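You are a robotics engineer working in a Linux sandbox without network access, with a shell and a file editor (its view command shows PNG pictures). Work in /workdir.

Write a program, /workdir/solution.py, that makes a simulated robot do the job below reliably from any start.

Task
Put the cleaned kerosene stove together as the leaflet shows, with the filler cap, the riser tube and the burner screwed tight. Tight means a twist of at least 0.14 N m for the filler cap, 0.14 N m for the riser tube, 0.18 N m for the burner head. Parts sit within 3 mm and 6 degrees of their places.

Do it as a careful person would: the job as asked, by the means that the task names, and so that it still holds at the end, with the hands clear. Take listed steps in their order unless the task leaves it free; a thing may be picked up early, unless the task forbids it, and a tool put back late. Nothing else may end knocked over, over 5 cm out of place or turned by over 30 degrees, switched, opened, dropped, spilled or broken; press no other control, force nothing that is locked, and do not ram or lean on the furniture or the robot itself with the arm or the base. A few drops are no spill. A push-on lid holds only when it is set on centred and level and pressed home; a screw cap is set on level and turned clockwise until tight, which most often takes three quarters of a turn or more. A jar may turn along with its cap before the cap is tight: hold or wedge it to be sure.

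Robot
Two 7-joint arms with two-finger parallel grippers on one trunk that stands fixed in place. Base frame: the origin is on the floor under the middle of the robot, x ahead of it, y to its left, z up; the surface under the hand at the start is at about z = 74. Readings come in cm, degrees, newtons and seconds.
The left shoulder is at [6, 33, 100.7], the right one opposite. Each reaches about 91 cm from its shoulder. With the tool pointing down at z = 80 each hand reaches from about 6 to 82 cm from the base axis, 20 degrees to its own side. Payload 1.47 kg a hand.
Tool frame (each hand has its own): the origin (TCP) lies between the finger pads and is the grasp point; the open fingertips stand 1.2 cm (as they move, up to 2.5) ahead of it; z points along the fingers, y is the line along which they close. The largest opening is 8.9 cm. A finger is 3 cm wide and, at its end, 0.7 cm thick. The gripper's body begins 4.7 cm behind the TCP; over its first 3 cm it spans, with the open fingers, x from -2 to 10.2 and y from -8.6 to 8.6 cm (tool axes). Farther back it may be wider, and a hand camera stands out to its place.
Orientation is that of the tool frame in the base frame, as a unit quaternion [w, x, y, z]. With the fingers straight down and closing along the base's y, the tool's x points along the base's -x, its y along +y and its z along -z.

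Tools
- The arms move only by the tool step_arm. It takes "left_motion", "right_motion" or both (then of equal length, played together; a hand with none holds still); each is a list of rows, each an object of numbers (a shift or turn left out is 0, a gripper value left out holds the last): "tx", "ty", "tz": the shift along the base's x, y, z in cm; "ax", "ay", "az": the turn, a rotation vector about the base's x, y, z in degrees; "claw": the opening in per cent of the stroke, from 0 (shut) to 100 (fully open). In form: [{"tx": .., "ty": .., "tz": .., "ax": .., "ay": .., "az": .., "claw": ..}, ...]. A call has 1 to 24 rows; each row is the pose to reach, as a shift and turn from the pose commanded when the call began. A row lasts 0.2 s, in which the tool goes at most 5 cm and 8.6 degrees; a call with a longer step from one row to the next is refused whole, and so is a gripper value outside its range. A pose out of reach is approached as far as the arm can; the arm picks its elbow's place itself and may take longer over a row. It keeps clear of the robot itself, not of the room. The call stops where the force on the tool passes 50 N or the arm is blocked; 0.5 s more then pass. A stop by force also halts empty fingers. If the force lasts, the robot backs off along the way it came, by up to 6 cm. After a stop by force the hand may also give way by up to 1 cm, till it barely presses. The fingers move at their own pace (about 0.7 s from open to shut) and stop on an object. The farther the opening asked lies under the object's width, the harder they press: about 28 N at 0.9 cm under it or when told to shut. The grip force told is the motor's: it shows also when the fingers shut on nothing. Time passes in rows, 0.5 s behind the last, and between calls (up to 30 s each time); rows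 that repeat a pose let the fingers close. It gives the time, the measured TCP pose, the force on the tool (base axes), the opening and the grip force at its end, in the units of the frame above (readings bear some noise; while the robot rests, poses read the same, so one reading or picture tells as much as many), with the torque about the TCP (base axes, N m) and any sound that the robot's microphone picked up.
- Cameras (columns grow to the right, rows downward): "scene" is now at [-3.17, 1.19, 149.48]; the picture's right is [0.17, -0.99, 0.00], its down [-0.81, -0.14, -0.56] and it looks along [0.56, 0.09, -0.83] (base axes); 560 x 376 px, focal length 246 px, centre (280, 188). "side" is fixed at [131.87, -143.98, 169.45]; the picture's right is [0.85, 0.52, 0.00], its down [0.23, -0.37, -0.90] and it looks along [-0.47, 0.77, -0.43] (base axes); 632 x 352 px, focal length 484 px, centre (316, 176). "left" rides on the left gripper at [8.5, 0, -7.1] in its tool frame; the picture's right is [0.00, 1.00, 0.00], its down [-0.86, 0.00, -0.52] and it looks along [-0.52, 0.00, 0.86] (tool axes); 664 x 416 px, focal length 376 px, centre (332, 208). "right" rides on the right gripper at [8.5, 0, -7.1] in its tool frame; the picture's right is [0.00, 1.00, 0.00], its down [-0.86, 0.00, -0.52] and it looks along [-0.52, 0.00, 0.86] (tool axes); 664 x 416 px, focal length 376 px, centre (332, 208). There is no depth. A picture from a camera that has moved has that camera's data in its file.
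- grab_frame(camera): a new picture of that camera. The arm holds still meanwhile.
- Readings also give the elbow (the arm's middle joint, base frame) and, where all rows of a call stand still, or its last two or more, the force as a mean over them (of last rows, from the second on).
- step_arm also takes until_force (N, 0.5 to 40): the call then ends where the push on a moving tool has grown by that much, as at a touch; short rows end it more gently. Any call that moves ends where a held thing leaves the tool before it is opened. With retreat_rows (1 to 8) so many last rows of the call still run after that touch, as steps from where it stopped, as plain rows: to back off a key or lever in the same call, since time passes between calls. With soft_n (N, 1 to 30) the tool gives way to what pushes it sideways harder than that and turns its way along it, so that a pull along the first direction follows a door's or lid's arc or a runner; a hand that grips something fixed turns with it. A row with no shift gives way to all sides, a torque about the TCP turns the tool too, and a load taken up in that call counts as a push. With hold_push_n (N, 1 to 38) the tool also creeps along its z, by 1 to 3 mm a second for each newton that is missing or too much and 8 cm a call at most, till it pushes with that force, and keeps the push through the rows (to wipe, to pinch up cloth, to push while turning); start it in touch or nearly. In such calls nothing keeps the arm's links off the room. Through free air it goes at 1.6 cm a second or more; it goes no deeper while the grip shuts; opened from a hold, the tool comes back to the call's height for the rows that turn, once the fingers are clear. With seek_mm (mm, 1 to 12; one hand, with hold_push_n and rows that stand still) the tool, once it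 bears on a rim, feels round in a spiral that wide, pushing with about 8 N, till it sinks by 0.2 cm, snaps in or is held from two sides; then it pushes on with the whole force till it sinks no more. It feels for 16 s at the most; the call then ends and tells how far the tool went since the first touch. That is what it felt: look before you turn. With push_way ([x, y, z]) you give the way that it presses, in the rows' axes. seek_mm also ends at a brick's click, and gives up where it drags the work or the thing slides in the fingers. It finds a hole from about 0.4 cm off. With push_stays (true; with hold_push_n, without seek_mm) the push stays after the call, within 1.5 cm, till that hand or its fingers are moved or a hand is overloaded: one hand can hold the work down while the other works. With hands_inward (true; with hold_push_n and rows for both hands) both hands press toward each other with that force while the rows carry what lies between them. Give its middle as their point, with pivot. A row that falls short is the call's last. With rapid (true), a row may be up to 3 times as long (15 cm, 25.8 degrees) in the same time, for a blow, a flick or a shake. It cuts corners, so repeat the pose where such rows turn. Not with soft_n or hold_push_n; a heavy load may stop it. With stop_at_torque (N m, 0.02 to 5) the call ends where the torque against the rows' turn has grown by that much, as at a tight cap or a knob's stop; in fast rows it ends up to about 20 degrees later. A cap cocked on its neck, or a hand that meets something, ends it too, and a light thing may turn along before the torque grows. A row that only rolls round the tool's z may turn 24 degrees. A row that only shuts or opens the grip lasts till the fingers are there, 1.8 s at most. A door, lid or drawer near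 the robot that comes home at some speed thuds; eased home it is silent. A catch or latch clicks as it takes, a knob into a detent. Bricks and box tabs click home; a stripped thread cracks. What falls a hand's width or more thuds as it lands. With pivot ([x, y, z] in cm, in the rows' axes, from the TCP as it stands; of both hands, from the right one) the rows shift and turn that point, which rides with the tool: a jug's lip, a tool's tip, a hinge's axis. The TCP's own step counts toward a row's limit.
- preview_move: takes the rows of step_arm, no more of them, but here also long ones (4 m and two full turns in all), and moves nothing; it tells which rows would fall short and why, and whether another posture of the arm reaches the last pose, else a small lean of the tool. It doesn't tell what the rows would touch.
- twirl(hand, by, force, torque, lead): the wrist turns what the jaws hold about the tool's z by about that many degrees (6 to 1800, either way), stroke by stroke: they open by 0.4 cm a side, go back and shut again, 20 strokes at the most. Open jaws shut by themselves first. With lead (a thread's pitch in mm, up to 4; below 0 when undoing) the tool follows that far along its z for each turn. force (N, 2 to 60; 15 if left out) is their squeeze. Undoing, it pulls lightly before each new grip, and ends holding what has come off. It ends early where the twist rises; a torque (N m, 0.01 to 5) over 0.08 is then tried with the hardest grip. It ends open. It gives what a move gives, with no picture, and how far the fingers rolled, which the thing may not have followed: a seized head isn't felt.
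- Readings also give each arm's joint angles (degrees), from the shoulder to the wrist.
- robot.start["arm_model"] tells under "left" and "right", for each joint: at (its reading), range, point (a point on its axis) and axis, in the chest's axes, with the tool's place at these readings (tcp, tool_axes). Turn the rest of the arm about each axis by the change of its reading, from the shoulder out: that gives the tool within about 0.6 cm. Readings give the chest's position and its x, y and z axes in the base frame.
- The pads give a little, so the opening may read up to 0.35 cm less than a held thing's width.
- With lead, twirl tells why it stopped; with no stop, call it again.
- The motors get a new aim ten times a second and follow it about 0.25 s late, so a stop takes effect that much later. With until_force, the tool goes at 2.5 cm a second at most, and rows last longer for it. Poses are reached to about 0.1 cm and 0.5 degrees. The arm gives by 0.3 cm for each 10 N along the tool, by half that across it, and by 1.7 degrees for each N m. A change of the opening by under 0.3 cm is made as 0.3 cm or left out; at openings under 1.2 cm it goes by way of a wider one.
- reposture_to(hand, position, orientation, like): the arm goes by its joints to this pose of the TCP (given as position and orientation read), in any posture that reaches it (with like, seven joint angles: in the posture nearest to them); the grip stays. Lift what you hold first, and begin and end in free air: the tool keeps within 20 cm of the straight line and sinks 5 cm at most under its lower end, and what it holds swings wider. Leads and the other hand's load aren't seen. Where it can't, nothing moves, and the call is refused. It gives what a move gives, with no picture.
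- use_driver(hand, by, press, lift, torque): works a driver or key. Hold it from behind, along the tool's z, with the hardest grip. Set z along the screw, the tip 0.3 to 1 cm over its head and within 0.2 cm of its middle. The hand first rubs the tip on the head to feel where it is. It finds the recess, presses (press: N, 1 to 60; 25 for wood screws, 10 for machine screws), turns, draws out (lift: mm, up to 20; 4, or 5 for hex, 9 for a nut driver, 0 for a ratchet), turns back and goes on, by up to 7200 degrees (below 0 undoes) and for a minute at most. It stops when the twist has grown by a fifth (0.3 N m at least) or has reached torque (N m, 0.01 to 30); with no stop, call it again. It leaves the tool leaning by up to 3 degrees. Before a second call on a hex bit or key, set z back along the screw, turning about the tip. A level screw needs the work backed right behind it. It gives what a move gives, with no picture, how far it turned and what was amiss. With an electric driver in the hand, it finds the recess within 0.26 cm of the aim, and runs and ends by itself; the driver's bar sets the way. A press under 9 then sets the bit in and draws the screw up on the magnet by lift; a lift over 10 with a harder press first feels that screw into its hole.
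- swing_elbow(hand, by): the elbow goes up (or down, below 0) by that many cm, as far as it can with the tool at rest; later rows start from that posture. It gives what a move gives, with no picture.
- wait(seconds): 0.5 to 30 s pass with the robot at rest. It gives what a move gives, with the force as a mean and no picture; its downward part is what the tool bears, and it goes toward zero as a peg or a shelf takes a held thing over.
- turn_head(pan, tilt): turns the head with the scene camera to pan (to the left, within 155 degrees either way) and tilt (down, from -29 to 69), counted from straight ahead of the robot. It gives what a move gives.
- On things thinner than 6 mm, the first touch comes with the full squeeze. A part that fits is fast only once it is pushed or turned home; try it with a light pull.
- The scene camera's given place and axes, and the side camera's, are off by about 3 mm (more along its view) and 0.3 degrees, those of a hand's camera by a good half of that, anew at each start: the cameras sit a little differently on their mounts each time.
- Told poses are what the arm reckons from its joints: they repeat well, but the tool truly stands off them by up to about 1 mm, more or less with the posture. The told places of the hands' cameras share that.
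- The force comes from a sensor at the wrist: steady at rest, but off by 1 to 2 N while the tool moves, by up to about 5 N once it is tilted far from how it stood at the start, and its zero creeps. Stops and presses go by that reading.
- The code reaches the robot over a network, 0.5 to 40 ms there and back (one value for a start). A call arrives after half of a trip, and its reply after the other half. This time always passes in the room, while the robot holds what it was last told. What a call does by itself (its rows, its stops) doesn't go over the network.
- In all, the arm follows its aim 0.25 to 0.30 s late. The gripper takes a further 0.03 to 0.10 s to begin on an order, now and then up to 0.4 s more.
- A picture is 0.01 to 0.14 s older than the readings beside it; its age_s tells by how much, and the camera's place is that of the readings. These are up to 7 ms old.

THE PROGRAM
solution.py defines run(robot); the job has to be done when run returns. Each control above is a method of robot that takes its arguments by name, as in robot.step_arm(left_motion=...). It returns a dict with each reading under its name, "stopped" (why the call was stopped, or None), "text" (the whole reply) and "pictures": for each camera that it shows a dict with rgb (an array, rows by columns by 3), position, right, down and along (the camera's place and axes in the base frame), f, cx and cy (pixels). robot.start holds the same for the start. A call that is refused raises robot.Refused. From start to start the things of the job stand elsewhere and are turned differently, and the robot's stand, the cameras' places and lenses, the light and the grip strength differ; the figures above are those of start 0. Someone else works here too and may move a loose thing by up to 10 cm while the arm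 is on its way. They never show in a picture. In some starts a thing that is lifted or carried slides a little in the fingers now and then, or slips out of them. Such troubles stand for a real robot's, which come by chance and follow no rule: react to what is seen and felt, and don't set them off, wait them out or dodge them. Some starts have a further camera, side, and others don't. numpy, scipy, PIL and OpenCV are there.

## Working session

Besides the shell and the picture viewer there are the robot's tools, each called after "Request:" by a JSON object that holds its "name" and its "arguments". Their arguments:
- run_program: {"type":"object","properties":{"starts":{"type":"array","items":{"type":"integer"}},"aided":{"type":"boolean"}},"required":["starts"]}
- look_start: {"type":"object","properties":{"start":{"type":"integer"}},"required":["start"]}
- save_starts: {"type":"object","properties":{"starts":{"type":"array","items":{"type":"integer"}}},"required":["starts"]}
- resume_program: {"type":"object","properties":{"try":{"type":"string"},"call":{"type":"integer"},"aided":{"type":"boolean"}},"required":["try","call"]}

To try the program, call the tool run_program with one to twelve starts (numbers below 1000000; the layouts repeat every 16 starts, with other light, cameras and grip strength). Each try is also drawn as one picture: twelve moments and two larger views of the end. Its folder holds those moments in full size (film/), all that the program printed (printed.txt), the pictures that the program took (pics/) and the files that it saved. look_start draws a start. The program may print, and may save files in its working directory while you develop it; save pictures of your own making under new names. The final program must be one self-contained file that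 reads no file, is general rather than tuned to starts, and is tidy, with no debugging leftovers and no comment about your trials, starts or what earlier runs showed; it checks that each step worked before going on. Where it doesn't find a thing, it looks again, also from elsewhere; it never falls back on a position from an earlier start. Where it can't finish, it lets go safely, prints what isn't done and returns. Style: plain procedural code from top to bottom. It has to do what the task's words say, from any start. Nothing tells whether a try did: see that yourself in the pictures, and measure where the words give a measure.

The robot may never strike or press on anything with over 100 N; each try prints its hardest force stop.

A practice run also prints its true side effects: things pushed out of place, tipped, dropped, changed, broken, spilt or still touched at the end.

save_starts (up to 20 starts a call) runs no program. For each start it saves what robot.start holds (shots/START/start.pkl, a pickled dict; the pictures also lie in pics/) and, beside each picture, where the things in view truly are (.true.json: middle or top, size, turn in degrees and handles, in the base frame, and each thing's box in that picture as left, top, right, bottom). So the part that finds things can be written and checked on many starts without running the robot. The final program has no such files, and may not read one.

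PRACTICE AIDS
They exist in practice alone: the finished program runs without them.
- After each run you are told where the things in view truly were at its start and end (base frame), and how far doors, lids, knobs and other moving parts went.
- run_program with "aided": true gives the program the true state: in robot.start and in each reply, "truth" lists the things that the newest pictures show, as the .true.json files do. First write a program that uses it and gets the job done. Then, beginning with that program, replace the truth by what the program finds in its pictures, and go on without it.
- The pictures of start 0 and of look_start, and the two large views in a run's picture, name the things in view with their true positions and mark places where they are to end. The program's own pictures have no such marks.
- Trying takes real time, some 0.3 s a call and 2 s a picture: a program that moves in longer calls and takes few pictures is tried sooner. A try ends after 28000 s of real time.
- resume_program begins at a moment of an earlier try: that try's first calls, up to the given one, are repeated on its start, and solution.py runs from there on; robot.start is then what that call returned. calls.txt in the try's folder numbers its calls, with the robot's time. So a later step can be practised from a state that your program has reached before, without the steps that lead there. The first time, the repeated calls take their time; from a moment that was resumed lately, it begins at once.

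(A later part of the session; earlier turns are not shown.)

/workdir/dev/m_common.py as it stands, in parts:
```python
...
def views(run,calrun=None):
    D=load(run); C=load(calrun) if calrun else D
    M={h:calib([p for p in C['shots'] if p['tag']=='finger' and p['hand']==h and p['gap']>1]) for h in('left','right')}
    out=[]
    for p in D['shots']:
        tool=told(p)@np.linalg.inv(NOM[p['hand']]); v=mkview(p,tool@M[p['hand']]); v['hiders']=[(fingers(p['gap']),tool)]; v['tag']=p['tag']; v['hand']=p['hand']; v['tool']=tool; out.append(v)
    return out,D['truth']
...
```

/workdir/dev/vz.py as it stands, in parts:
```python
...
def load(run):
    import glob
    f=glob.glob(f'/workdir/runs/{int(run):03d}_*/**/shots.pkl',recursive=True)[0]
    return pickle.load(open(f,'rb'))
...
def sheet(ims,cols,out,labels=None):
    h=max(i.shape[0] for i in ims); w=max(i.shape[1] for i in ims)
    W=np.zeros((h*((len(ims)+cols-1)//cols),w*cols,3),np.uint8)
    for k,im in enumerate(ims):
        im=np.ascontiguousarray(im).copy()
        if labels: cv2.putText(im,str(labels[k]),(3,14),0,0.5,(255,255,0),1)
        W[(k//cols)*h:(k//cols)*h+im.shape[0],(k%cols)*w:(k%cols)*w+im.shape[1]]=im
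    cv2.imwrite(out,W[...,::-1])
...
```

```bash
cd /workdir && cat src/00_head.py src/10_geom.py src/20_shapes.py
```

```text
"""Puts the kerosene stove together in the order of its leaflet.

The hand cameras are calibrated on the fingers. Every part is found by fitting
its shape to the edges in their pictures: before it is taken, in the fingers,
and again where it has been put.
"""
import cv2
import numpy as np
from scipy import ndimage
from scipy.spatial.transform import Rotation

# ------------------------------------------------------------------ geometry
# Lengths are in cm and angles in degrees. A pose is a 4 x 4 matrix.

X, Y, Z = np.eye(3)


def unit(v):
    return np.asarray(v, float) / max(np.linalg.norm(v), 1e-12)


def rot(axis, degrees):
    return cv2.Rodrigues(unit(axis) * np.radians(degrees))[0]


def rotvec(R):
    return np.degrees(Rotation.from_matrix(R).as_rotvec())


def frame(R=np.eye(3), p=(0, 0, 0)):
    T = np.eye(4)
    T[:3, :3], T[:3, 3] = R, p
    return T


def shift(*p):
    return frame(p=np.ravel(p))


def turn(axis, degrees):
    return frame(rot(axis, degrees))


def apply(T, points):
    return np.asarray(points, float) @ T[:3, :3].T + T[:3, 3]


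def angle(a, b):
    return np.degrees(np.arccos(np.clip(unit(a) @ unit(b), -1, 1)))


def heading(v):
    return np.degrees(np.arctan2(v[1], v[0]))


def swing(a, b):
    """The shortest rotation that takes direction a to direction b."""
    axis = np.cross(a, b)
    if np.linalg.norm(axis) < 1e-9:
        axis = np.cross(a, [0.6, 0.8, 0.01])
    return rot(axis, angle(a, b))


def lathe(profile, T=np.eye(4), n=36):
    """A solid of revolution about z from a closed, anticlockwise (r, z) outline."""
    r, z = np.array(profile, float).T
    a = 2 * np.pi * np.arange(n) / n
    V = np.stack([np.outer(r, np.cos(a)), np.outer(r, np.sin(a)), np.outer(z, np.ones(n))], -1)
    F = []
    for i in range(len(r)):
        j = (i + 1) % len(r)
        for k in range(n):
            m = (k + 1) % n
            if r[i] > 0:
                F.append((i * n + k, i * n + m, j * n + m * (r[j] > 0)))
            if r[j] > 0:
                F.append((i * n + k * (r[i] > 0), j * n + m, j * n + k))
    return apply(T, V.reshape(-1, 3)), np.array(F)


def prism(outline, y0, y1, T=np.eye(4)):
    """A convex, anticlockwise (x, z) outline, drawn out from y0 to y1."""
    n = len(outline)
    V = [(x, y, z) for y in sorted((y0, y1)) for x, z in outline]
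    F = [f for i in range(1, n - 1) for f in ((0, i, i + 1), (n, n + i + 1, n + i))]
    F += [f for i in range(n) for j in [(i + 1) % n] for f in ((i, n + i, n + j), (i, n + j, j))]
    return apply(T, V), np.array(F)


def box(x0, x1, y0, y1, z0, z1, T=np.eye(4)):
    return prism([(x0, z0), (x1, z0), (x1, z1), (x0, z1)], y0, y1, T)


def mesh(*solids):
    """Joins solids and lists their edges, each with the two faces that meet there."""
    starts = np.cumsum([0] + [len(v) for v, _ in solids])
    V = np.vstack([v for v, _ in solids])
    F = np.vstack([f + s for (_, f), s in zip(solids, starts)])
    N = np.cross(V[F[:, 1]] - V[F[:, 0]], V[F[:, 2]] - V[F[:, 0]])
    N /= np.linalg.norm(N, axis=1)[:, None] + 1e-12
    owner = {(f[i], f[(i + 1) % 3]): k for k, f in enumerate(F.tolist()) for i in range(3)}
    E = np.array([(i, j, k, owner[j, i]) for (i, j), k in owner.items() if i < j])
    bend = (N[E[:, 2]] * N[E[:, 3]]).sum(1)
    keep = bend < 0.99999
    return {'V': V, 'F': F, 'N': N, 'E': E[keep], 'sharp': bend[keep] < 0.8}

# -------------------------------------------------------------------- shapes
# A part's origin is the middle of its foot and its z points up as it is mounted.

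TABLE = 74.0
PLATE = 0.8

PROFILES = {
    'filler cap': [(0.55, 0), (1.42, 0), (1.42, 1.4), (0.9, 1.52), (0, 1.6), (0, 1.2), (0.55, 1.2)],
    'pump plunger': [(0, 0), (0.69, 0), (0.69, 0.85), (0.27, 0.85), (0.27, 2.57), (0.4, 2.57), (0.68, 2.97),
                     (0.68, 3.96), (1.13, 3.96), (1.13, 4.57), (0.27, 4.57), (0.27, 5.57), (0.78, 5.57),
                     (1.19, 5.87), (1.19, 7.0), (0.76, 7.27), (0, 7.28)],
    'riser tube': [(0.55, 0), (1.32, 0), (1.32, 1.8), (0.68, 2.2), (0.68, 3.0), (1.07, 3.19), (1.07, 3.4),
                   (0.37, 3.4), (0.37, 4.54), (0.27, 4.69), (0, 4.69), (0, 1.2), (0.55, 1.2)],
    'spirit cup': [(0.45, 0), (2.69, 0), (2.69, 1.2), (2.5, 1.2), (2.5, 0.16), (0.45, 0.16)],
    'burner head': [(0.4, 0), (1.29, 0), (1.29, 0.4), (0.9, 0.72), (0.9, 1.35), (1.7, 2.1), (1.7, 3.2), (2.68, 3.2),
                    (2.68, 3.5), (2.09, 3.5), (2.09, 4.68), (1.89, 4.9), (1.25, 4.9), (1.12, 4.75), (1.12, 3.65),
                    (0, 3.65), (0, 1.0), (0.4, 1.0)],
    'flame ring': [(2.2, 0), (2.49, 0), (2.49, 1.8), (2.2, 1.8)],
    'flame cap': [(0, 0), (1.0, 0), (1.0, 0.7), (1.5, 0.7), (1.69, 1.0), (1.18, 1.23), (1.18, 2.07), (0.94, 2.23),
                  (0, 2.31)],
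    'pan ring': [(6.19, 0), (8.89, 0), (8.89, 0.98), (8.39, 0.98), (8.29, 0.72), (6.8, 0.72), (6.7, 0.98), (6.19, 0.98)],
}

# Places in the tank's frame, whose x points the way of the pump tube.
FILLER_NECK = turn(Z, 120) @ shift(6.0, 0, 7.3)
CENTRE_NECK = shift(0, 0, 8.3)
PUMP_MOUTH = shift(9.2, 0, 9.92) @ turn(Y, 40)
SOCKETS = [turn(Z, a) @ shift(9.3, 0, 5.05) @ turn(Z, 180) for a in (60, 180, 300)]
RACK_SLOTS = [shift(0, y, PLATE) @ turn(Y, 1.4) for y in (-5.5, 0, 5.5)]


def neck(radius, T):
    return lathe([(0, -1.6), (radius, -1.6), (radius, 0), (0.49, 0), (0.49, 0.86), (0.39, 1.0), (0, 1.0)], T, 24)


def socket(T):
    outer = [(-0.83, -0.6), (1.0, -0.6), (1.0, 0.6), (-0.83, 0.6)]
    inner = [(-0.53, -0.28), (0.53, -0.28), (0.53, 0.28), (-0.53, 0.28)]
    V = [(x, y, z) for ring, z in ((outer, -3.97), (outer, 0), (inner, 0), (inner, -3.97)) for x, y in ring]
    F = []
    for a in range(4):
        for k in range(4):
            b, m = (a + 1) % 4, (k + 1) % 4
            F += [(4 * a + k, 4 * a + m, 4 * b + m), (4 * a + k, 4 * b + m, 4 * b + k)]
    return apply(T, V), np.array(F)


def leg(T=np.eye(4)):
    """The bar, the arm that bears the pan ring (along x) and the horn above it."""
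    return [prism(points, -0.24, 0.24, T) for points in (
        [(-0.3, 0), (0.3, 0), (0.49, 0.6), (0.49, 17.67), (-0.49, 17.67), (-0.49, 0.6)],
        [(0.49, 16.5), (3.99, 17.2), (3.99, 17.67), (0.49, 17.67)],
        [(-0.49, 17.67), (0.1, 17.67), (0.1, 18.2), (-0.32, 19.08), (-0.49, 19.08)])]


TANK_BODY = [(0, 0), (7.4, 0), (7.4, 0.6), (8.36, 1.08), (8.36, 4.19), (7.7, 5.08), (5.6, 6.6), (2.8, 7.45), (0, 7.7)]
SOLIDS = {name: [lathe(profile, n=72 if name == 'pan ring' else 30)] for name, profile in PROFILES.items()}
SOLIDS['tank'] = [lathe(TANK_BODY, n=60), neck(1.31, CENTRE_NECK), neck(1.21, FILLER_NECK),
                  lathe([(0, -6), (1.07, -6), (1.07, 0), (0.8, 0), (0.8, -4), (0, -4)], PUMP_MOUTH, 24),
                  *map(socket, SOCKETS)]
SOLIDS['leg'] = leg()
SOLIDS['rack bar'] = [box(-1.59, 1.59, -7.48, 7.48, PLATE, 3.8)]
SOLIDS['rack'] = SOLIDS['rack bar'] + [box(-4.95, 12.95, -14.95, 8.95, 0, PLATE), box(7.2, 10.8, -12.8, -9.2, PLATE, 3.8)]
SOLIDS['board'] = [box(-24.5, 9.5, -12.5, 12.5, 0, PLATE)]
SHAPES = {name: mesh(*solids) for name, solids in SOLIDS.items()}


def fingertip(gap):
    """How far the fingertips stand ahead of the TCP; the linkage swings them on an arc."""
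    return np.sqrt(5.5 ** 2 - (gap / 2 - 0.95) ** 2) - 3.0


def rounded(half, z0, z1):
    c = 0.21
    return [(-half, z0), (half, z0), (half, z1 - c), (half - c, z1), (c - half, z1), (-half, z1 - c)]


def finger_shape(gap):
    tip, y, solids = fingertip(gap), gap / 2, []
    for s in (-1, 1):
        solids += [prism(rounded(1.47, tip - 3.8, tip - 0.128), s * y, s * (y + 0.204)),
                   prism(rounded(1.544, tip - 3.9, tip), s * (y + 0.205), s * (y + 0.696)),
                   box(-0.733, 0.733, s * (y + 0.697), s * (y + 1.396), tip - 3.9, tip - 1.112)]
    return mesh(*solids)


def knuckle_shape(gap):
    tip, y = fingertip(gap), gap / 2
    return mesh(*[box(-1.6, 1.6, s * (y + 0.3), s * (y + 3.2), tip - 7, tip - 3.5) for s in (-1, 1)])


def hand_boxes(gap):
    """Boxes (low corner, high corner) in the tool frame that hold the hand; the first two are the fingertips."""
    tip, y = fingertip(gap), gap / 2
    pairs = [((-1.55, y, tip - 4), (1.55, y + 0.7, tip)), ((-0.8, y, tip - 4), (0.8, y + 1.4, tip - 1.1)),
             ((-1.6, y, tip - 6), (1.6, y + 2.7, tip - 3.1))]
    boxes = [b for lo, hi in pairs for b in ((lo, hi), ((lo[0], -hi[1], lo[2]), (hi[0], -lo[1], hi[2])))]
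    wide = max(y + 4.2, 5.6)
    return np.array(boxes + [((-2, -wide, -11), (2, wide, -4.7)), ((-3.9, -4.5, -16), (3.9, 4.5, -7.7)),
                             ((0, -2.6, -11), (10.3, 2.6, -5.6)), ((-4.8, -4.8, -28), (4.8, 4.8, -15))])
```

```bash
cd /workdir && cat src/30_fit.py src/40_arms.py src/45_camera.py dev/e5.py
```

```text
# ------------------------------------------------------- fitting shapes to edges
# A view is a picture with its camera's pose 'T' and with the shapes that may
# hide something in it, 'hiders', as (mesh, pose) pairs.


def project(view, points):
    """Pixels and depths of points."""
    c = (np.asarray(points, float) - view['T'][:3, 3]) @ view['T'][:3, :3]
    depth = np.maximum(c[..., 2], 0.5)
    return view['f'] * c[..., :2] / depth[..., None] + view['centre'], depth


def rays(view, pixels):
    d = (np.asarray(pixels, float) - view['centre']) / view['f']
    return np.concatenate([d, np.ones_like(d[..., :1])], -1) @ view['T'][:3, :3].T


def on_level(view, pixels, z):
    """Where the rays through pixels meet the height z."""
    d, eye = rays(view, pixels), view['T'][:3, 3]
    return eye + d * ((z - eye[2]) / np.minimum(d[..., 2:], -1e-3))


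def inside(view, pixels, margin=2):
    h, w = view['rgb'].shape[:2]
    return ((pixels >= margin) & (pixels <= np.array([w, h]) - 1 - margin)).all(-1)


def sample(image, pixels):
    u = np.asarray(pixels, np.float32)
    flat = u.reshape(len(u), -1, 2)
    out = cv2.remap(image, flat, None, cv2.INTER_LINEAR, borderMode=cv2.BORDER_REPLICATE)
    return out.reshape(u.shape[:-1] + image.shape[2:])


def facing(view, shape, T):
    eye = apply(np.linalg.inv(T), view['T'][:3, 3])
    return ((eye - shape['V'][shape['F'][:, 0]]) * shape['N']).sum(1) > 0


def covered(view, shapes, pixels, depth):
    """Which of the pixels show one of the shapes nearer than the given depth."""
    hit = np.zeros(len(pixels), bool)
    for shape, T in shapes if len(pixels) else ():
        u, d = project(view, apply(T, shape['V']))
        F = shape['F'][facing(view, shape, T)]
        F = F[(u[F].max(1) > pixels.min(0)).all(1) & (u[F].min(1) < pixels.max(0)).all(1) & (d[F].min(1) > 0.5)]
        corners = np.dstack([u[F], np.ones(F.shape)])
        solid = np.abs(np.linalg.det(corners)) > 1e-4
        if solid.any():
            inverse = np.linalg.inv(corners[solid]).transpose(2, 1, 0).astype(np.float32)
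            weights = np.c_[pixels, np.ones(len(pixels))].astype(np.float32) @ inverse
            i, j = np.nonzero(weights.min(0) > -1e-4)
            nearness = (weights[:, i, j].T / d[F[solid]][j]).sum(1)
            hit[i[nearness * np.broadcast_to(depth, hit.shape)[i] > 1]] = True
    return hit


def outline(view, shape, T, spacing=3.0, rim=False):
    """Points on the shape's visible edges, or on its silhouette alone (rim).

    Returns their own coordinates, their pixels, the outward normals, and which lie on a contour.
    """
    front = facing(view, shape, T)
    E = shape['E']
    contour = front[E[:, 2]] != front[E[:, 3]]
    use = contour | (shape['sharp'] & front[E[:, 2]] & (not rim))
    E, contour = E[use], contour[use]
    E = np.where(front[E[:, 2:3]], E, E[:, [1, 0, 3, 2]])
    u, _ = project(view, apply(T, shape['V']))
    along = u[E[:, 1]] - u[E[:, 0]]
    length = np.linalg.norm(along, axis=1) + 1e-9
    ends = np.cumsum(length)
    at = np.arange(spacing / 2, ends[-1], max(spacing, ends[-1] / 1500))
    k = np.searchsorted(ends, at)
    back = ((ends[k] - at) / length[k])[:, None]
    own = shape['V'][E[k, 0]] * back + shape['V'][E[k, 1]] * (1 - back)
    normal = along[k, ::-1] * [-1, 1] / length[k, None]
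    pixels, depth = project(view, apply(T, own))
    seen = inside(view, pixels, 3)
    seen[seen] = ~covered(view, [(shape, T)], (pixels + 0.3 * normal * contour[k, None])[seen], depth[seen] - 0.12)
    if rim:
        seen[seen] = ~covered(view, [(shape, T)], (pixels + 1.5 * normal)[seen], 1e3)
    for side in (-2, 2):
        seen[seen] = ~covered(view, view['hiders'], (pixels + side * normal)[seen], depth[seen])
    return own[seen], pixels[seen], normal[seen], contour[k][seen]


def edge_peaks(view, pixels, normal, reach):
    """Offsets and strengths (0 to 1) of the picture's edges across each point."""
    s = np.arange(-reach - 1, reach + 1.01, 0.5)
    line = pixels[:, None] + normal[:, None] * s[:, None]
    side = normal[:, None, ::-1] * [-1, 1]
    strip = sum(sample(view['rgb'], line + k * side) for k in (-1, 0, 1)) / 3
    step = strip[:, 2:] - strip[:, :-2]
    grey = step.mean(2, keepdims=True)
    slope = np.sqrt(grey[..., 0] ** 2 + ((step - grey) ** 2).sum(2))
    a, b, c = slope[:, :-2], slope[:, 1:-1], slope[:, 2:]
    peak = (b > a) & (b >= c)
    offset = s[2:-2] + np.where(peak, 0.25 * (a - c) / np.minimum(a - 2 * b + c, -1e-6), 0)
    contrast = (b / (3.0 + 0.05 * strip[:, 2:-2].mean(2))) ** 2
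    return offset, peak * contrast / (1 + contrast) * np.sqrt(b / (b.max(1, keepdims=True) + 1e-6))


def fit(shape, T, views, spread, reach=(6, 3, 2), prior=None, rim=False):
    """Moves the shape (if None, each view's own) onto the edges in the views.

    spread says how far it may be from the prior pose: cm along and degrees about
    that pose's own axes. Returns the pose and the share of its edges that are seen.
    """
    prior = T if prior is None else prior
    stiffness = np.diag(1 / np.r_[spread[:3], np.radians(spread[3:])] ** 2)
    support = 0.0
    for far in reach:
        found = []
        for view in views:
            own, pixels, normal, contour = outline(view, shape or view['shape'], T, rim=rim)
            if len(own):
                found.append((view, own, pixels, normal, np.where(contour, 1, 0.5), *edge_peaks(view, pixels, normal, far)))
        if not found:
            return T, 0.0
        for width in np.geomspace(far * 0.6, max(far * 0.2, 0.6), 6):
            away = np.r_[(T[:3, 3] - prior[:3, 3]) @ prior[:3, :3], np.radians(rotvec(prior[:3, :3].T @ T[:3, :3]))]
            A, b, agree, total = stiffness.copy(), -stiffness @ away, 0.0, 0.0
            for view, own, pixels, normal, weight, offset, strength in found:
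                P = apply(T, own)
                u, depth = project(view, P)
                miss = offset - ((u - pixels) * normal).sum(1)[:, None]
                w = strength * np.exp(-0.5 * (miss / width) ** 2)
                mass = w.sum(1)
                g = np.c_[view['f'] * normal, -((u - view['centre']) * normal).sum(1)] / depth[:, None]
                g = g @ view['T'][:3, :3].T
                J = np.c_[g @ prior[:3, :3], np.cross(P - T[:3, 3], g) @ prior[:3, :3]]
                trust = 0.2 * weight / (mass + 0.25)
                A += J.T @ (J * (trust * mass)[:, None])
                b += J.T @ (trust * (w * miss).sum(1))
                agree, total = agree + weight @ w.max(1), total + weight.sum()
            d = np.linalg.solve(A, b)
            T = frame(cv2.Rodrigues(prior[:3, :3] @ d[3:])[0] @ T[:3, :3], T[:3, 3] + prior[:3, :3] @ d[:3])
            support = agree / max(total, 20)
    return T, support

# ---------------------------------------------------------------------- arms

HANDS = ('left', 'right')
CAMERA_AXES = Rotation.from_matrix(np.array([[0, 1, 0], [-0.8563, 0, -0.5165], [-0.5165, 0, 0.8563]]).T).as_matrix()
STROKE = 8.89
STATE = {}


class Trouble(Exception):
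    """A step did not work out; the message says which."""


def call(control, **arguments):
    reply = getattr(STATE['robot'], control)(**arguments)
    STATE['now'] = reply
    return reply


def reading(hand, what):
    return np.array(STATE['now'][hand + '_' + what], float)


def gap(hand):
    return float(reading(hand, 'finger_gap'))


def told_pose(hand):
    return frame(Rotation.from_quat(np.roll(reading(hand, 'orientation'), -1)).as_matrix(), reading(hand, 'position'))


def tool(hand):
    """The tool's pose, in the same reckoning as the hand's last picture."""
    return STATE[hand]['bias'] @ told_pose(hand)


def pointing_down(azimuth, p=(0, 0, 0)):
    """The tool pose with the fingers straight down and the camera toward the azimuth."""
    return frame(rot(Z, azimuth) @ rot(X, 180), p)


def forward(hand, q):
    """The tool's pose, the joints' axes and points on them, for the joint angles q."""
    model = STATE['robot'].start['arm_model'][hand]
    R, t = np.eye(3), np.array(STATE['robot'].start['chest position'])
    axes, points = np.array(model['axis']), np.array(model['point'])
    for i, change in enumerate(np.radians(q - np.array(model['at']))):
        after = R @ cv2.Rodrigues(axes[i] * change)[0]
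        at = R @ points[i] + t
        R, t = after, at - after @ points[i]
        axes[i], points[i] = R @ axes[i], at
    return frame(R @ np.array(model['tool_axes']).T, R @ model['tcp'] + t), axes, points


def limits(hand):
    return np.array(STATE['robot'].start['arm_model'][hand]['range']).T


def inverse(hand, T, q, relax=25):
    """Joint angles near q that reach T, eased toward a plain posture; None if there are none."""
    low, high = limits(hand)
    q = np.array(q, float)
    for i in range(relax + 12):
        now, axes, points = forward(hand, q)
        error = np.r_[(T[:3, 3] - now[:3, 3]) / 30, cv2.Rodrigues(T[:3, :3] @ now[:3, :3].T)[0].ravel()]
        if i >= relax and np.linalg.norm(error) < 2e-3:
            return q if (q > low + 4).all() and (q < high - 4).all() else None
        J = np.r_[np.cross(axes, now[:3, 3] - points).T / 30, axes.T]
        solve = J.T @ np.linalg.inv(J @ J.T + 1e-3 * np.eye(6))
        step = solve @ error
        if i < relax:
            pull = np.maximum(low + 30 - q, 0) - np.maximum(q - high + 30, 0) - q * [0, 0, 0.3, 0, 0.05, 0, 0]
            step += (np.eye(7) - solve @ J) @ np.radians(pull)
        q += np.degrees(step * min(1, 0.5 / (np.abs(step).max() + 1e-9)))
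        if i < relax:
            q[4::2] = (q[4::2] + 180) % 360 - 180
    return None


def posture(hand, T):
    """Plain elbow-up joint angles for the tool pose T, or None."""
    side = 1 if hand == 'right' else -1
    toward = heading(apply(T, [0, 0, -24]) - [6, -33 * side, 0])
    upright = swing(T[:3, 2], -Z) @ T[:3, 0]
    roll = (side * (toward - heading(upright)) + 180) % 360 - 180
    return inverse(hand, T, [side * toward, -10, 0, 120, 0, 70, roll])


def between(A, B, share):
    R = Rotation.from_rotvec(rotvec(B[:3, :3] @ A[:3, :3].T) * share, degrees=True).as_matrix()
    return frame(R @ A[:3, :3], A[:3, 3] + share * (B[:3, 3] - A[:3, 3]))


def distance(A, B):
    """The shift and the turn from one pose to another."""
    return np.linalg.norm(A[:3, 3] - B[:3, 3]), np.linalg.norm(rotvec(B[:3, :3] @ A[:3, :3].T))


def row(move=(0, 0, 0), spin=(0, 0, 0), opening=None):
    values = dict(zip(('tx', 'ty', 'tz', 'ax', 'ay', 'az'), map(float, np.r_[move, spin])))
    if opening is not None:
        values['claw'] = float(np.clip(100 * opening / STROKE, 0, 100))
    return values


def play(hand, rows, **options):
    return call('step_arm', **{hand + '_motion': rows}, **options)


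def move(hand, T, pace=2.5, opening=None, **options):
    """Moves the tool straight to T at pace cm a row. Returns why it was stopped, or None."""
    start = tool(hand)
    way, spin = T[:3, 3] - start[:3, 3], rotvec(T[:3, :3] @ start[:3, :3].T)
    count = int(max(1, np.linalg.norm(way) / pace + 0.99, np.linalg.norm(spin) / 7 + 0.99))
    shares = np.r_[0, np.arange(1, count + 1) / count, 1]
    if pace > 1 and count > 1:
        shares = np.r_[0, np.arange(0.4, count) / count, 1, 1]
    for k in range(0, len(shares) - 1, 24):
        reply = play(hand, [row(way * s, spin * s, opening) for s in shares[k + 1:k + 25] - shares[k]], **options)
        if reply['stopped']:
            return reply['stopped']
    return None


def settle(hand, T):
    """Takes up what the last move fell short of T."""
    for _ in range(3):
        off, turned = distance(tool(hand), T)
        if off < 0.03 and turned < 0.2:
            break
        move(hand, T)


def set_gap(hand, opening):
    play(hand, [row(opening=opening)] * 2)

# ------------------------------------------------------------------- cameras

TOLD_MOUNT = {'left': frame(CAMERA_AXES, (8.53, 0, -7.12)), 'right': frame(CAMERA_AXES, (8.53, 0, -6.95))}


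def look(hand):
    """Takes a picture with the hand's camera."""
    picture = STATE['robot'].grab_frame(camera=hand)['pictures'][hand]
    axes = Rotation.from_matrix(np.array([picture['right'], picture['down'], picture['along']]).T).as_matrix()
    T = frame(axes, picture['position']) @ np.linalg.inv(TOLD_MOUNT[hand])
    STATE[hand]['bias'] = T @ np.linalg.inv(told_pose(hand))
    rgb = cv2.GaussianBlur(picture['rgb'].astype(np.float32), (0, 0), 0.6)
    hiders = [(finger_shape(gap(hand)), T), (knuckle_shape(gap(hand)), T)]
    return {'rgb': rgb, 'T': T @ STATE[hand]['mount'], 'f': picture['f'], 'tool': T, 'hand': hand, 'hiders': hiders,
            'centre': np.array([picture['cx'], picture['cy']]) - 0.5}


def calibrate(hand, views):
    """Finds how the camera sits on its mount from the fingers' outlines at several openings."""
    seen = [{**view, 'T': TOLD_MOUNT[hand], 'hiders': [(view['hiders'][1][0], np.eye(4))], 'shape': view['hiders'][0][0]} for view in views]
    centre = shift(TOLD_MOUNT[hand][:3, 3])
    for view in seen:
        view['shape'] = {**view['shape'], 'V': view['shape']['V'] - centre[:3, 3]}
    tries = [fit(None, centre @ shift(dx, 0, dz), seen, [0.25] * 3 + [0.17] * 3, (12, 7, 4, 2, 2), centre, True)
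             for dx, dz in ((0, 0), (0.25, 0.25), (-0.25, -0.25))]
    T, support = max(tries, key=lambda t: t[1])
    STATE[hand]['mount'] = centre @ np.linalg.inv(T) @ TOLD_MOUNT[hand]
    for view in views:
        view['T'] = view['tool'] @ STATE[hand]['mount']
    return support


def camera_pose(hand, target, azimuth, slant, range_):
    """The tool pose that puts the camera range_ from the target, on the azimuth's side and slant from above it."""
    R = rot(Z, azimuth) @ rot(Y, slant - 31.1) @ rot(X, 180)
    eye = np.asarray(target, float) - R @ CAMERA_AXES[:, 2] * range_
    return frame(R, eye - R @ TOLD_MOUNT[hand][:3, 3])

import pickle
def jump(hand, T):
    q = posture(hand, T)
    if q is None: print('no ik', T[:3, 3]); return False
    call('reposture_to', hand=hand, position=T[:3, 3].tolist(), orientation=np.roll(Rotation.from_matrix(T[:3, :3]).as_quat(), 1).tolist(), like=q.tolist())
    return True
def run(robot):
    STATE.update(robot=robot, now=robot.start)
    for h in HANDS: STATE[h] = {'bias': np.eye(4), 'mount': TOLD_MOUNT[h]}
    out = []
    for h, s in (('left', 1), ('right', -1)):
        move(h, shift(0, 0, max(0, 108 - tool(h)[2, 3])) @ tool(h))
    jump('left', pointing_down(-90, (30, 50, 112)))
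    for h, stations in (('right', [((40, -26), 90, 10, 8.89), ((36, -18), 0, 22, 5.0), ((48, -2), -60, 15, 2.0), ((58, -12), 150, 22, 8.89)]),
                        ('left', [((44, 38), -90, 10, 8.89), ((42, 28), 0, 22, 5.0), ((50, 14), 60, 15, 2.0), ((60, 34), -150, 22, 8.89)])):
        views = []
        for xy, az, slant, g in stations:
            if jump(h, camera_pose(h, (*xy, TABLE), az, slant, 42)):
                set_gap(h, g); views.append(look(h))
        sup = calibrate(h, views)
        print(h, round(sup, 2), STATE[h]['mount'][:3, 3].round(2), rotvec(STATE[h]['mount'][:3, :3] @ CAMERA_AXES.T).round(2))
        out += views
        if h == 'right': jump('right', pointing_down(90, (30, -50, 112)))
    for v in out: v['rgb'] = v['rgb'].astype(np.float16)
    pickle.dump(out, open('views.pkl', 'wb'))
```

Request:
{"name": "run_program", "arguments": {"starts": [0,2,10,11]}}

```text
start 0: the program ran to its end; ended at 45 s after 28 calls; force stops 0; side effects: none; picture: runs/009_start0/film.png
truly, at the start (base frame, cm): stove tank middle [49.3, 11.9, 79.4], turned 89.0 degrees; spirit cup middle [32.8, -14.8, 75.4], turned -91.0 degrees; flame ring middle [41.4, -7.4, 75.7], turned -91.0 degrees; flame cap middle [40.3, -15.9, 75.9], turned -91.0 degrees; pump plunger middle [60.0, 46.7, 77.6], turned -107.0 degrees; stove leg middle [35.8, 32.6, 84.3], turned -85.0 degrees; stove leg middle [41.3, 33.0, 84.3], turned -85.0 degrees; stove leg middle [46.8, 33.5, 84.3], turned -85.0 degrees; pan ring middle [53.3, -15.1, 76.1], turned -91.0 degrees; filler cap middle [38.5, -20.6, 75.6], turned -174.0 degrees; riser tube middle [32.1, -26.6, 76.1], turned 3.0 degrees; burner head middle [32.9, -6.3, 77.2], turned -91.0 degrees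; leg rack middle [44.1, 35.3, 75.9], turned -85.0 degrees; burner parts board middle [45.8, -15.0, 74.8], turned -91.0 degrees; stove leaflet middle [77.7, -20.3, 87.3], turned -100.0 degrees; yellow school t-shirt middle [77.9, 27.0, 77.5], its own corners (two of the hem, then the upper outer ends) [[69.8, 27.5, 74.2], [77.4, 29.3, 74.1], [79.5, 17.2, 74.1], [71.8, 34.3, 74.3]], the middle of its top edge [87.1, 21.7, 74.2], 17% lying open
truly, at the end (base frame, cm): stove tank middle [49.3, 11.9, 79.4], turned 89.0 degrees; spirit cup middle [32.8, -14.8, 75.4], turned -91.0 degrees; flame ring middle [41.4, -7.4, 75.7], turned -91.0 degrees; flame cap middle [40.3, -15.9, 75.9], turned -91.0 degrees; pump plunger middle [60.0, 46.7, 77.6], turned -107.0 degrees; stove leg middle [35.8, 32.6, 84.3], turned -85.0 degrees; stove leg middle [41.3, 33.0, 84.3], turned -85.0 degrees; stove leg middle [46.8, 33.5, 84.3], turned -85.0 degrees; pan ring middle [53.3, -15.1, 76.1], turned -91.0 degrees; filler cap middle [38.5, -20.6, 75.6], turned -174.0 degrees; riser tube middle [32.1, -26.6, 76.1], turned 3.0 degrees; burner head middle [32.9, -6.3, 77.2], turned -91.0 degrees; leg rack middle [44.1, 35.3, 75.9], turned -85.0 degrees; yellow school t-shirt middle [77.9, 27.0, 77.5], its own corners (two of the hem, then the upper outer ends) [[69.8, 27.5, 74.2], [77.4, 29.3, 74.1], [79.5, 17.2, 74.1], [71.8, 34.3, 74.3]], the middle of its top edge [87.1, 21.7, 74.2], 17% lying open
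right 0.76 [ 8.57  0.1  -7.27] [0.12 0.02 0.  ]
left 0.8 [ 8.56  0.   -6.99] [-0.04  0.06 -0.02]

start 2: the program ran to its end; ended at 41 s after 28 calls; force stops 0; side effects: none; picture: runs/009_start2/film.png
truly, at the start (base frame, cm): stove tank middle [47.4, 9.6, 79.4], turned -101.0 degrees; spirit cup middle [33.5, -20.0, 75.4], turned -90.0 degrees; flame ring middle [46.3, -6.6, 75.5], turned -74.0 degrees; flame cap middle [40.3, -22.9, 75.9], turned 136.0 degrees; pump plunger middle [42.2, 36.2, 78.4], turned 59.0 degrees; stove leg middle [37.5, 29.7, 84.3], turned -84.0 degrees; stove leg middle [43.0, 30.3, 84.3], turned -84.0 degrees; stove leg middle [48.4, 30.8, 84.3], turned -84.0 degrees; pan ring middle [54.0, -20.0, 76.1], turned -90.0 degrees; filler cap middle [41.0, -29.0, 75.6], turned -90.0 degrees; riser tube middle [33.5, -28.5, 77.1], turned -90.0 degrees; burner head middle [37.7, -11.4, 77.2], turned 28.0 degrees; burner parts board middle [46.5, -20.0, 74.8], turned -90.0 degrees; leg rack middle [45.7, 32.6, 75.9], turned -84.0 degrees
truly, at the end (base frame, cm): stove tank middle [47.4, 9.6, 79.4], turned -101.0 degrees; spirit cup middle [33.5, -20.0, 75.4], turned -90.0 degrees; flame ring middle [46.3, -6.6, 75.5], turned -74.0 degrees; flame cap middle [40.3, -22.9, 75.9], turned 136.0 degrees; pump plunger middle [42.2, 36.2, 78.4], turned 59.0 degrees; stove leg middle [37.5, 29.7, 84.3], turned -84.0 degrees; stove leg middle [43.0, 30.3, 84.3], turned -84.0 degrees; stove leg middle [48.4, 30.8, 84.3], turned -84.0 degrees; pan ring middle [54.0, -20.0, 76.1], turned -90.0 degrees; filler cap middle [41.0, -29.0, 75.6], turned -90.0 degrees; riser tube middle [33.5, -28.5, 77.1], turned -90.0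 degrees; burner head middle [37.7, -11.4, 77.2], turned 28.0 degrees; leg rack middle [45.7, 32.6, 75.9], turned -84.0 degrees; yellow school t-shirt middle [77.9, 22.0, 77.5], its own corners (two of the hem, then the upper outer ends) [[69.8, 22.5, 74.2], [77.4, 24.3, 74.1], [79.5, 12.2, 74.1], [71.8, 29.3, 74.3]], the middle of its top edge [87.1, 16.7, 74.2], 17% lying open
right 0.77 [ 8.46  0.04 -7.16] [ 0.03  0.03 -0.  ]
left 0.88 [ 8.62 -0.03 -6.92] [0.01 0.02 0.07]

start 10: the program ran to its end; ended at 44 s after 28 calls; force stops 0; side effects: none; picture: runs/009_start10/film.png
truly, at the start (base frame, cm): stove tank middle [53.4, 9.7, 79.4], turned 0.0 degrees; spirit cup middle [38.5, -20.0, 75.4], turned -90.0 degrees; flame ring middle [48.6, -6.4, 75.5], turned -173.0 degrees; flame cap middle [46.0, -21.0, 75.9], turned -90.0 degrees; pump plunger middle [61.7, 45.0, 77.6], turned -49.0 degrees; stove leg middle [43.5, 29.1, 84.3], turned -89.0 degrees; stove leg middle [49.0, 29.3, 84.3], turned -89.0 degrees; stove leg middle [54.5, 29.4, 84.3], turned -89.0 degrees; pan ring middle [59.0, -20.0, 76.1], turned -90.0 degrees; filler cap middle [43.1, -32.0, 75.6], turned 89.0 degrees; riser tube middle [39.2, -26.1, 76.1], turned 32.0 degrees; burner head middle [36.3, -10.2, 77.2], turned 79.0 degrees; leg rack middle [51.9, 31.3, 75.9], turned -89.0 degrees; burner parts board middle [51.5, -20.0, 74.8], turned -90.0 degrees
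truly, at the end (base frame, cm): stove tank middle [53.4, 9.7, 79.4], turned 0.0 degrees; spirit cup middle [38.5, -20.0, 75.4], turned -90.0 degrees; flame ring middle [48.6, -6.4, 75.5], turned -173.0 degrees; flame cap middle [46.0, -21.0, 75.9], turned -90.0 degrees; pump plunger middle [61.7, 45.0, 77.6], turned -49.0 degrees; stove leg middle [43.5, 29.1, 84.3], turned -89.0 degrees; stove leg middle [49.0, 29.3, 84.3], turned -89.0 degrees; stove leg middle [54.5, 29.4, 84.3], turned -89.0 degrees; pan ring middle [59.0, -20.0, 76.1], turned -90.0 degrees; filler cap middle [43.1, -32.0, 75.6], turned 89.0 degrees; riser tube middle [39.2, -26.1, 76.1], turned 32.0 degrees; burner head middle [36.3, -10.2, 77.2], turned 79.0 degrees; leg rack middle [51.9, 31.3, 75.9], turned -89.0 degrees; yellow school t-shirt middle [82.9, 22.0, 77.5], its own corners (two of the hem, then the upper outer ends) [[74.8, 22.5, 74.2], [82.4, 24.3, 74.1], [84.5, 12.2, 74.1], [76.8, 29.3, 74.3]], the middle of its top edge [92.1, 16.7, 74.2], 17% lying open
right 0.76 [ 8.29  0.03 -6.92] [0.01 0.03 0.02]
left 0.82 [ 8.49 -0.09 -6.98] [-0.1   0.03 -0.01]

start 11: the program ran to its end; ended at 42 s after 28 calls; force stops 0; side effects: none; picture: runs/009_start11/film.png
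truly, at the start (base frame, cm): stove tank middle [34.9, 11.3, 79.4], turned -89.0 degrees; spirit cup middle [26.6, -22.5, 75.4], turned -13.0 degrees; flame ring middle [37.0, -12.5, 75.7], turned -90.0 degrees; flame cap middle [35.2, -22.6, 75.9], turned -49.0 degrees; pump plunger middle [57.6, 41.0, 75.1], turned -80.0 degrees; stove leg middle [33.8, 30.2, 84.3], turned -86.0 degrees; stove leg middle [39.3, 30.6, 84.3], turned -86.0 degrees; stove leg middle [44.8, 30.9, 84.3], turned -86.0 degrees; pan ring middle [49.0, -20.0, 76.1], turned -90.0 degrees; filler cap middle [36.0, -31.1, 75.6], turned 150.0 degrees; riser tube middle [29.3, -29.2, 76.1], turned 29.0 degrees; burner head middle [45.0, -4.3, 76.1], turned -132.0 degrees; burner parts board middle [41.5, -20.0, 74.8], turned -90.0 degrees; leg rack middle [42.2, 32.8, 75.9], turned -86.0 degrees
truly, at the end (base frame, cm): stove tank middle [34.9, 11.3, 79.4], turned -89.0 degrees; spirit cup middle [26.6, -22.5, 75.4], turned -13.0 degrees; flame ring middle [37.0, -12.5, 75.7], turned -90.0 degrees; flame cap middle [35.2, -22.6, 75.9], turned -49.0 degrees; pump plunger middle [57.6, 41.0, 75.1], turned -80.0 degrees; stove leg middle [33.8, 30.2, 84.3], turned -86.0 degrees; stove leg middle [39.3, 30.6, 84.3], turned -86.0 degrees; stove leg middle [44.8, 30.9, 84.3], turned -86.0 degrees; pan ring middle [49.0, -20.0, 76.1], turned -90.0 degrees; filler cap middle [36.0, -31.1, 75.6], turned 150.0 degrees; riser tube middle [29.3, -29.2, 76.1], turned 29.0 degrees; burner head middle [45.0, -4.3, 76.1], turned -132.0 degrees; leg rack middle [42.2, 32.8, 75.9], turned -86.0 degrees; yellow school t-shirt middle [72.9, 22.0, 77.5], its own corners (two of the hem, then the upper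 outer ends) [[64.8, 22.5, 74.2], [72.4, 24.3, 74.1], [74.5, 12.2, 74.1], [66.8, 29.3, 74.3]], the middle of its top edge [82.1, 16.7, 74.2], 17% lying open
right 0.81 [ 8.73  0.02 -7.36] [-0.02  0.02 -0.01]
left 0.81 [ 8.42  0.05 -6.83] [0.   0.04 0.  ]
```

```bash
cd /workdir && cat dev/vz.py dev/lab.py | head -120; ls runs/009_start0 runs/009_start0/pics; cat runs/009_start0/calls.txt | cut -c1-200 | head -40
```

```text
import pickle, numpy as np, cv2, sys
def load(run):
    import glob
    f=glob.glob(f'/workdir/runs/{int(run):03d}_*/**/shots.pkl',recursive=True)[0]
    return pickle.load(open(f,'rb'))
def proj(pic,P):
    d=np.asarray(P,float)-pic['position']; z=d@pic['along']
    return np.stack([pic['cx']+pic['f']*(d@pic['right'])/z,pic['cy']+pic['f']*(d@pic['down'])/z],-1)
def sheet(ims,cols,out,labels=None):
    h=max(i.shape[0] for i in ims); w=max(i.shape[1] for i in ims)
    W=np.zeros((h*((len(ims)+cols-1)//cols),w*cols,3),np.uint8)
    for k,im in enumerate(ims):
        im=np.ascontiguousarray(im).copy()
        if labels: cv2.putText(im,str(labels[k]),(3,14),0,0.5,(255,255,0),1)
        W[(k//cols)*h:(k//cols)*h+im.shape[0],(k%cols)*w:(k%cols)*w+im.shape[1]]=im
    cv2.imwrite(out,W[...,::-1])
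def crop(pic,c,half,scale,gamma=1.0):
    u=proj(pic,c)
    M=np.array([[-scale,0,scale*(u[0]+half)],[0,-scale,scale*(u[1]+half)]])
    im=cv2.warpAffine(pic['rgb'],M,(int(2*half*scale),int(2*half*scale)),flags=cv2.INTER_CUBIC)
    return (255*(im/255.)**gamma).astype(np.uint8),M
import sys; sys.path.insert(0,'/workdir/dev')
import numpy as np, cv2, pickle, glob, time
from scipy.spatial.transform import Rotation
from scipy import ndimage
from vz import load, sheet
np.set_printoptions(precision=3,suppress=True,linewidth=170)
for f in ('10_geom','30_fit'): exec(open(f'/workdir/src/{f}.py').read())
MOUNT0 = frame(np.array([[0, 1, 0], [-0.8563, 0, -0.5165], [-0.5165, 0, 0.8563]]).T, [8.5,0,-7.1])
MOUNT0[:3,:3]=Rotation.from_matrix(MOUNT0[:3,:3]).as_matrix()
def told(p):
    return frame(Rotation.from_matrix(np.array([p['right'],p['down'],p['along']]).T).as_matrix(),p['position'])
def mkview(p,T):
    return dict(rgb=cv2.GaussianBlur(p['rgb'].astype(np.float32),(0,0),0.6),raw=p['rgb'],T=T,f=p['f'],centre=np.array([p['cx']-.5,p['cy']-.5]),hiders=[])
def overlay(view,items,c=None,half=None,scale=3,gamma=0.7,flip=True,spacing=3):
    pts=[outline(view,s,T,spacing) for s,T in items]
    allp=np.vstack([p[1] for p in pts]+[np.zeros((0,2))])
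    if len(allp)==0: allp=np.array([[332,208.]])
    if c is None: c=(allp.min(0)+allp.max(0))/2
    if half is None: half=(allp.max(0)-allp.min(0))/2+8
    half=np.ones(2)*half
    if scale>20: scale=scale/(2*half.max())
    s=-1 if flip else 1
    M=np.array([[s*scale,0,scale*(half[0]-s*c[0])],[0,s*scale,scale*(half[1]-s*c[1])]])
    im=cv2.warpAffine(view['raw'],M,(int(2*half[0]*scale),int(2*half[1]*scale)),flags=cv2.INTER_CUBIC)
    im=(255*(im/255.)**gamma).astype(np.uint8)
    for own,u,n,con in pts:
        for q,cc in zip(u@M[:,:2].T+M[:,2],con):
            cv2.circle(im,(int(q[0]*16),int(q[1]*16)),14,(0,255,0) if cc else (255,0,255),-1,cv2.LINE_AA,4)
    return im
def shapefit(build,x0,sig,reach=(5,3,2,2),verbose=True):
    """build(x) -> list of (view, solids, T); fits all parameters in the dict x0 with prior widths sig"""
    keys=[k for k in x0 if sig.get(k,0)>0]; x=dict(x0); sg=np.array([sig[k] for k in keys])
    def geo(x):
        out=[]; cache={}
        for v,sol,T in build(x):
            if id(sol) not in cache: cache[id(sol)]=(sol,np.vstack([a for a,_ in sol]))
            out.append((v,apply(T,cache[id(sol)][1])))
        return out
    for far in reach:
        B=build(x); D=[]; ms={}
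        for v,sol,T in B:
            if id(sol) not in ms: ms[id(sol)]=mesh(*sol)
            m=ms[id(sol)]
            own,u,n,con=outline(v,m,T,2.0)
            if len(own)==0: D.append(None); continue
            a=m['V'][m['E'][:,0]]; b=m['V'][m['E'][:,1]]; d=b-a
            t=np.clip((own@d.T-(a*d).sum(1))/((d*d).sum(1)+1e-12),0,1)
            dist=(own**2).sum(1)[:,None]-2*(own@a.T+t*(own@d.T))+(a*a).sum(1)+2*t*(a*d).sum(1)+t*t*(d*d).sum(1)
            k=dist.argmin(1); tt=t[np.arange(len(k)),k][:,None]
            D.append((m['E'][k,0],m['E'][k,1],tt,u,n,np.where(con,1,.5),*edge_peaks(v,u,n,far)))
        def pred(x):
            return np.concatenate([((project(v,V[d[0]]*(1-d[2])+V[d[1]]*d[2])[0]-d[3])*d[4]).sum(1) for (v,V),d in zip(geo(x),D) if d is not None])
        p0=pred(x); J=np.array([(pred({**x,k:x[k]+1e-3})-p0)/1e-3 for k in keys]).T
        wt,off,st=[np.concatenate([d[i] for d in D if d is not None]) for i in (5,6,7)]
        dx=np.zeros(len(keys)); away=np.array([x[k]-x0[k] for k in keys])
        for width in np.geomspace(far*.6,max(far*.2,.6),10):
            miss=off-(p0+J@dx)[:,None]; w=st*np.exp(-.5*(miss/width)**2); mass=w.sum(1); tr=0.3*wt/(mass+.25)
            A=J.T@(J*(tr*mass)[:,None])+np.diag(1/sg**2)
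            dx+=np.linalg.solve(A,J.T@(tr*(w*miss).sum(1))-(away+dx)/sg**2)
        for k,d in zip(keys,dx): x[k]+=d
    sd=np.sqrt(np.diag(np.linalg.inv(A)))
    if verbose: print('support %.3f'%(wt@w.max(1)/wt.sum()),' '.join(f'{k}={x[k]:.3f}'+('?' if s>0.04 else '') for k,s in zip(keys,sd) if not k.startswith('_')))
    return x
def pose6(x,n): return frame(cv2.Rodrigues(np.radians([x[n+k] for k in('a','b','c')]))[0],[x[n+k] for k in 'xyz'])
def add6(x,sig,n,v=(0,)*6,s=(.2,.2,.2,.2,.2,.2)):
    for k,a,b in zip('xyzabc',v,s): x[n+k]=float(a); sig[n+k]=b
def tip(g): return -3.0+np.sqrt(5.5**2-((g-1.9)/2)**2)
runs/009_start0:
calls.txt
film
film.png
pics
printed.txt
solution.py
views.pkl

runs/009_start0/pics:
000_left.json
000_left.png
000_right.json
000_right.png
000_scene.json
000_scene.png
000_side.json
000_side.png
007_right.json
007_right.png
011_right.json
011_right.png
014_right.json
014_right.png
018_right.json
018_right.png
023_left.json
023_left.png
027_left.json
027_left.png
030_left.json
030_left.png
034_left.json
034_left.png
1 1.6 s step_arm
2 3.1 s step_arm
3 6.0 s reposture_to
4 8.3 s reposture_to
5 9.2 s step_arm
6 9.2 s grab_frame
7 12.3 s reposture_to
8 13.7 s step_arm
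9 13.7 s grab_frame
10 16.0 s reposture_to
11 17.1 s step_arm
12 17.1 s grab_frame
13 22.3 s reposture_to
14 23.9 s step_arm
15 23.9 s grab_frame
16 25.9 s reposture_to
17 27.9 s reposture_to
18 29.0 s step_arm
19 29.0 s grab_frame
20 32.1 s reposture_to
21 34.2 s step_arm
22 34.2 s grab_frame
23 36.6 s reposture_to
24 37.9 s step_arm
25 38.0 s grab_frame
26 43.4 s reposture_to
27 44.9 s step_arm
28 45.0 s grab_frame
```

```bash
cd /workdir && cat > dev/sv.py <<'E'
import sys; sys.path.insert(0,'/workdir/dev')
from vz import *
import glob
d=sys.argv[1]
V=pickle.load(open(glob.glob(f'/workdir/runs/{d}*/views.pkl')[0],'rb'))
ims=[cv2.resize(np.clip(v['rgb'].astype(np.float32),0,255).astype(np.uint8),None,fx=.75,fy=.75,interpolation=cv2.INTER_AREA) for v in V]
sheet(ims,3,'/workdir/tmp/a.png',list(range(len(ims))))
E
python3 dev/sv.py 009_start11
```

```text
(no output)
```

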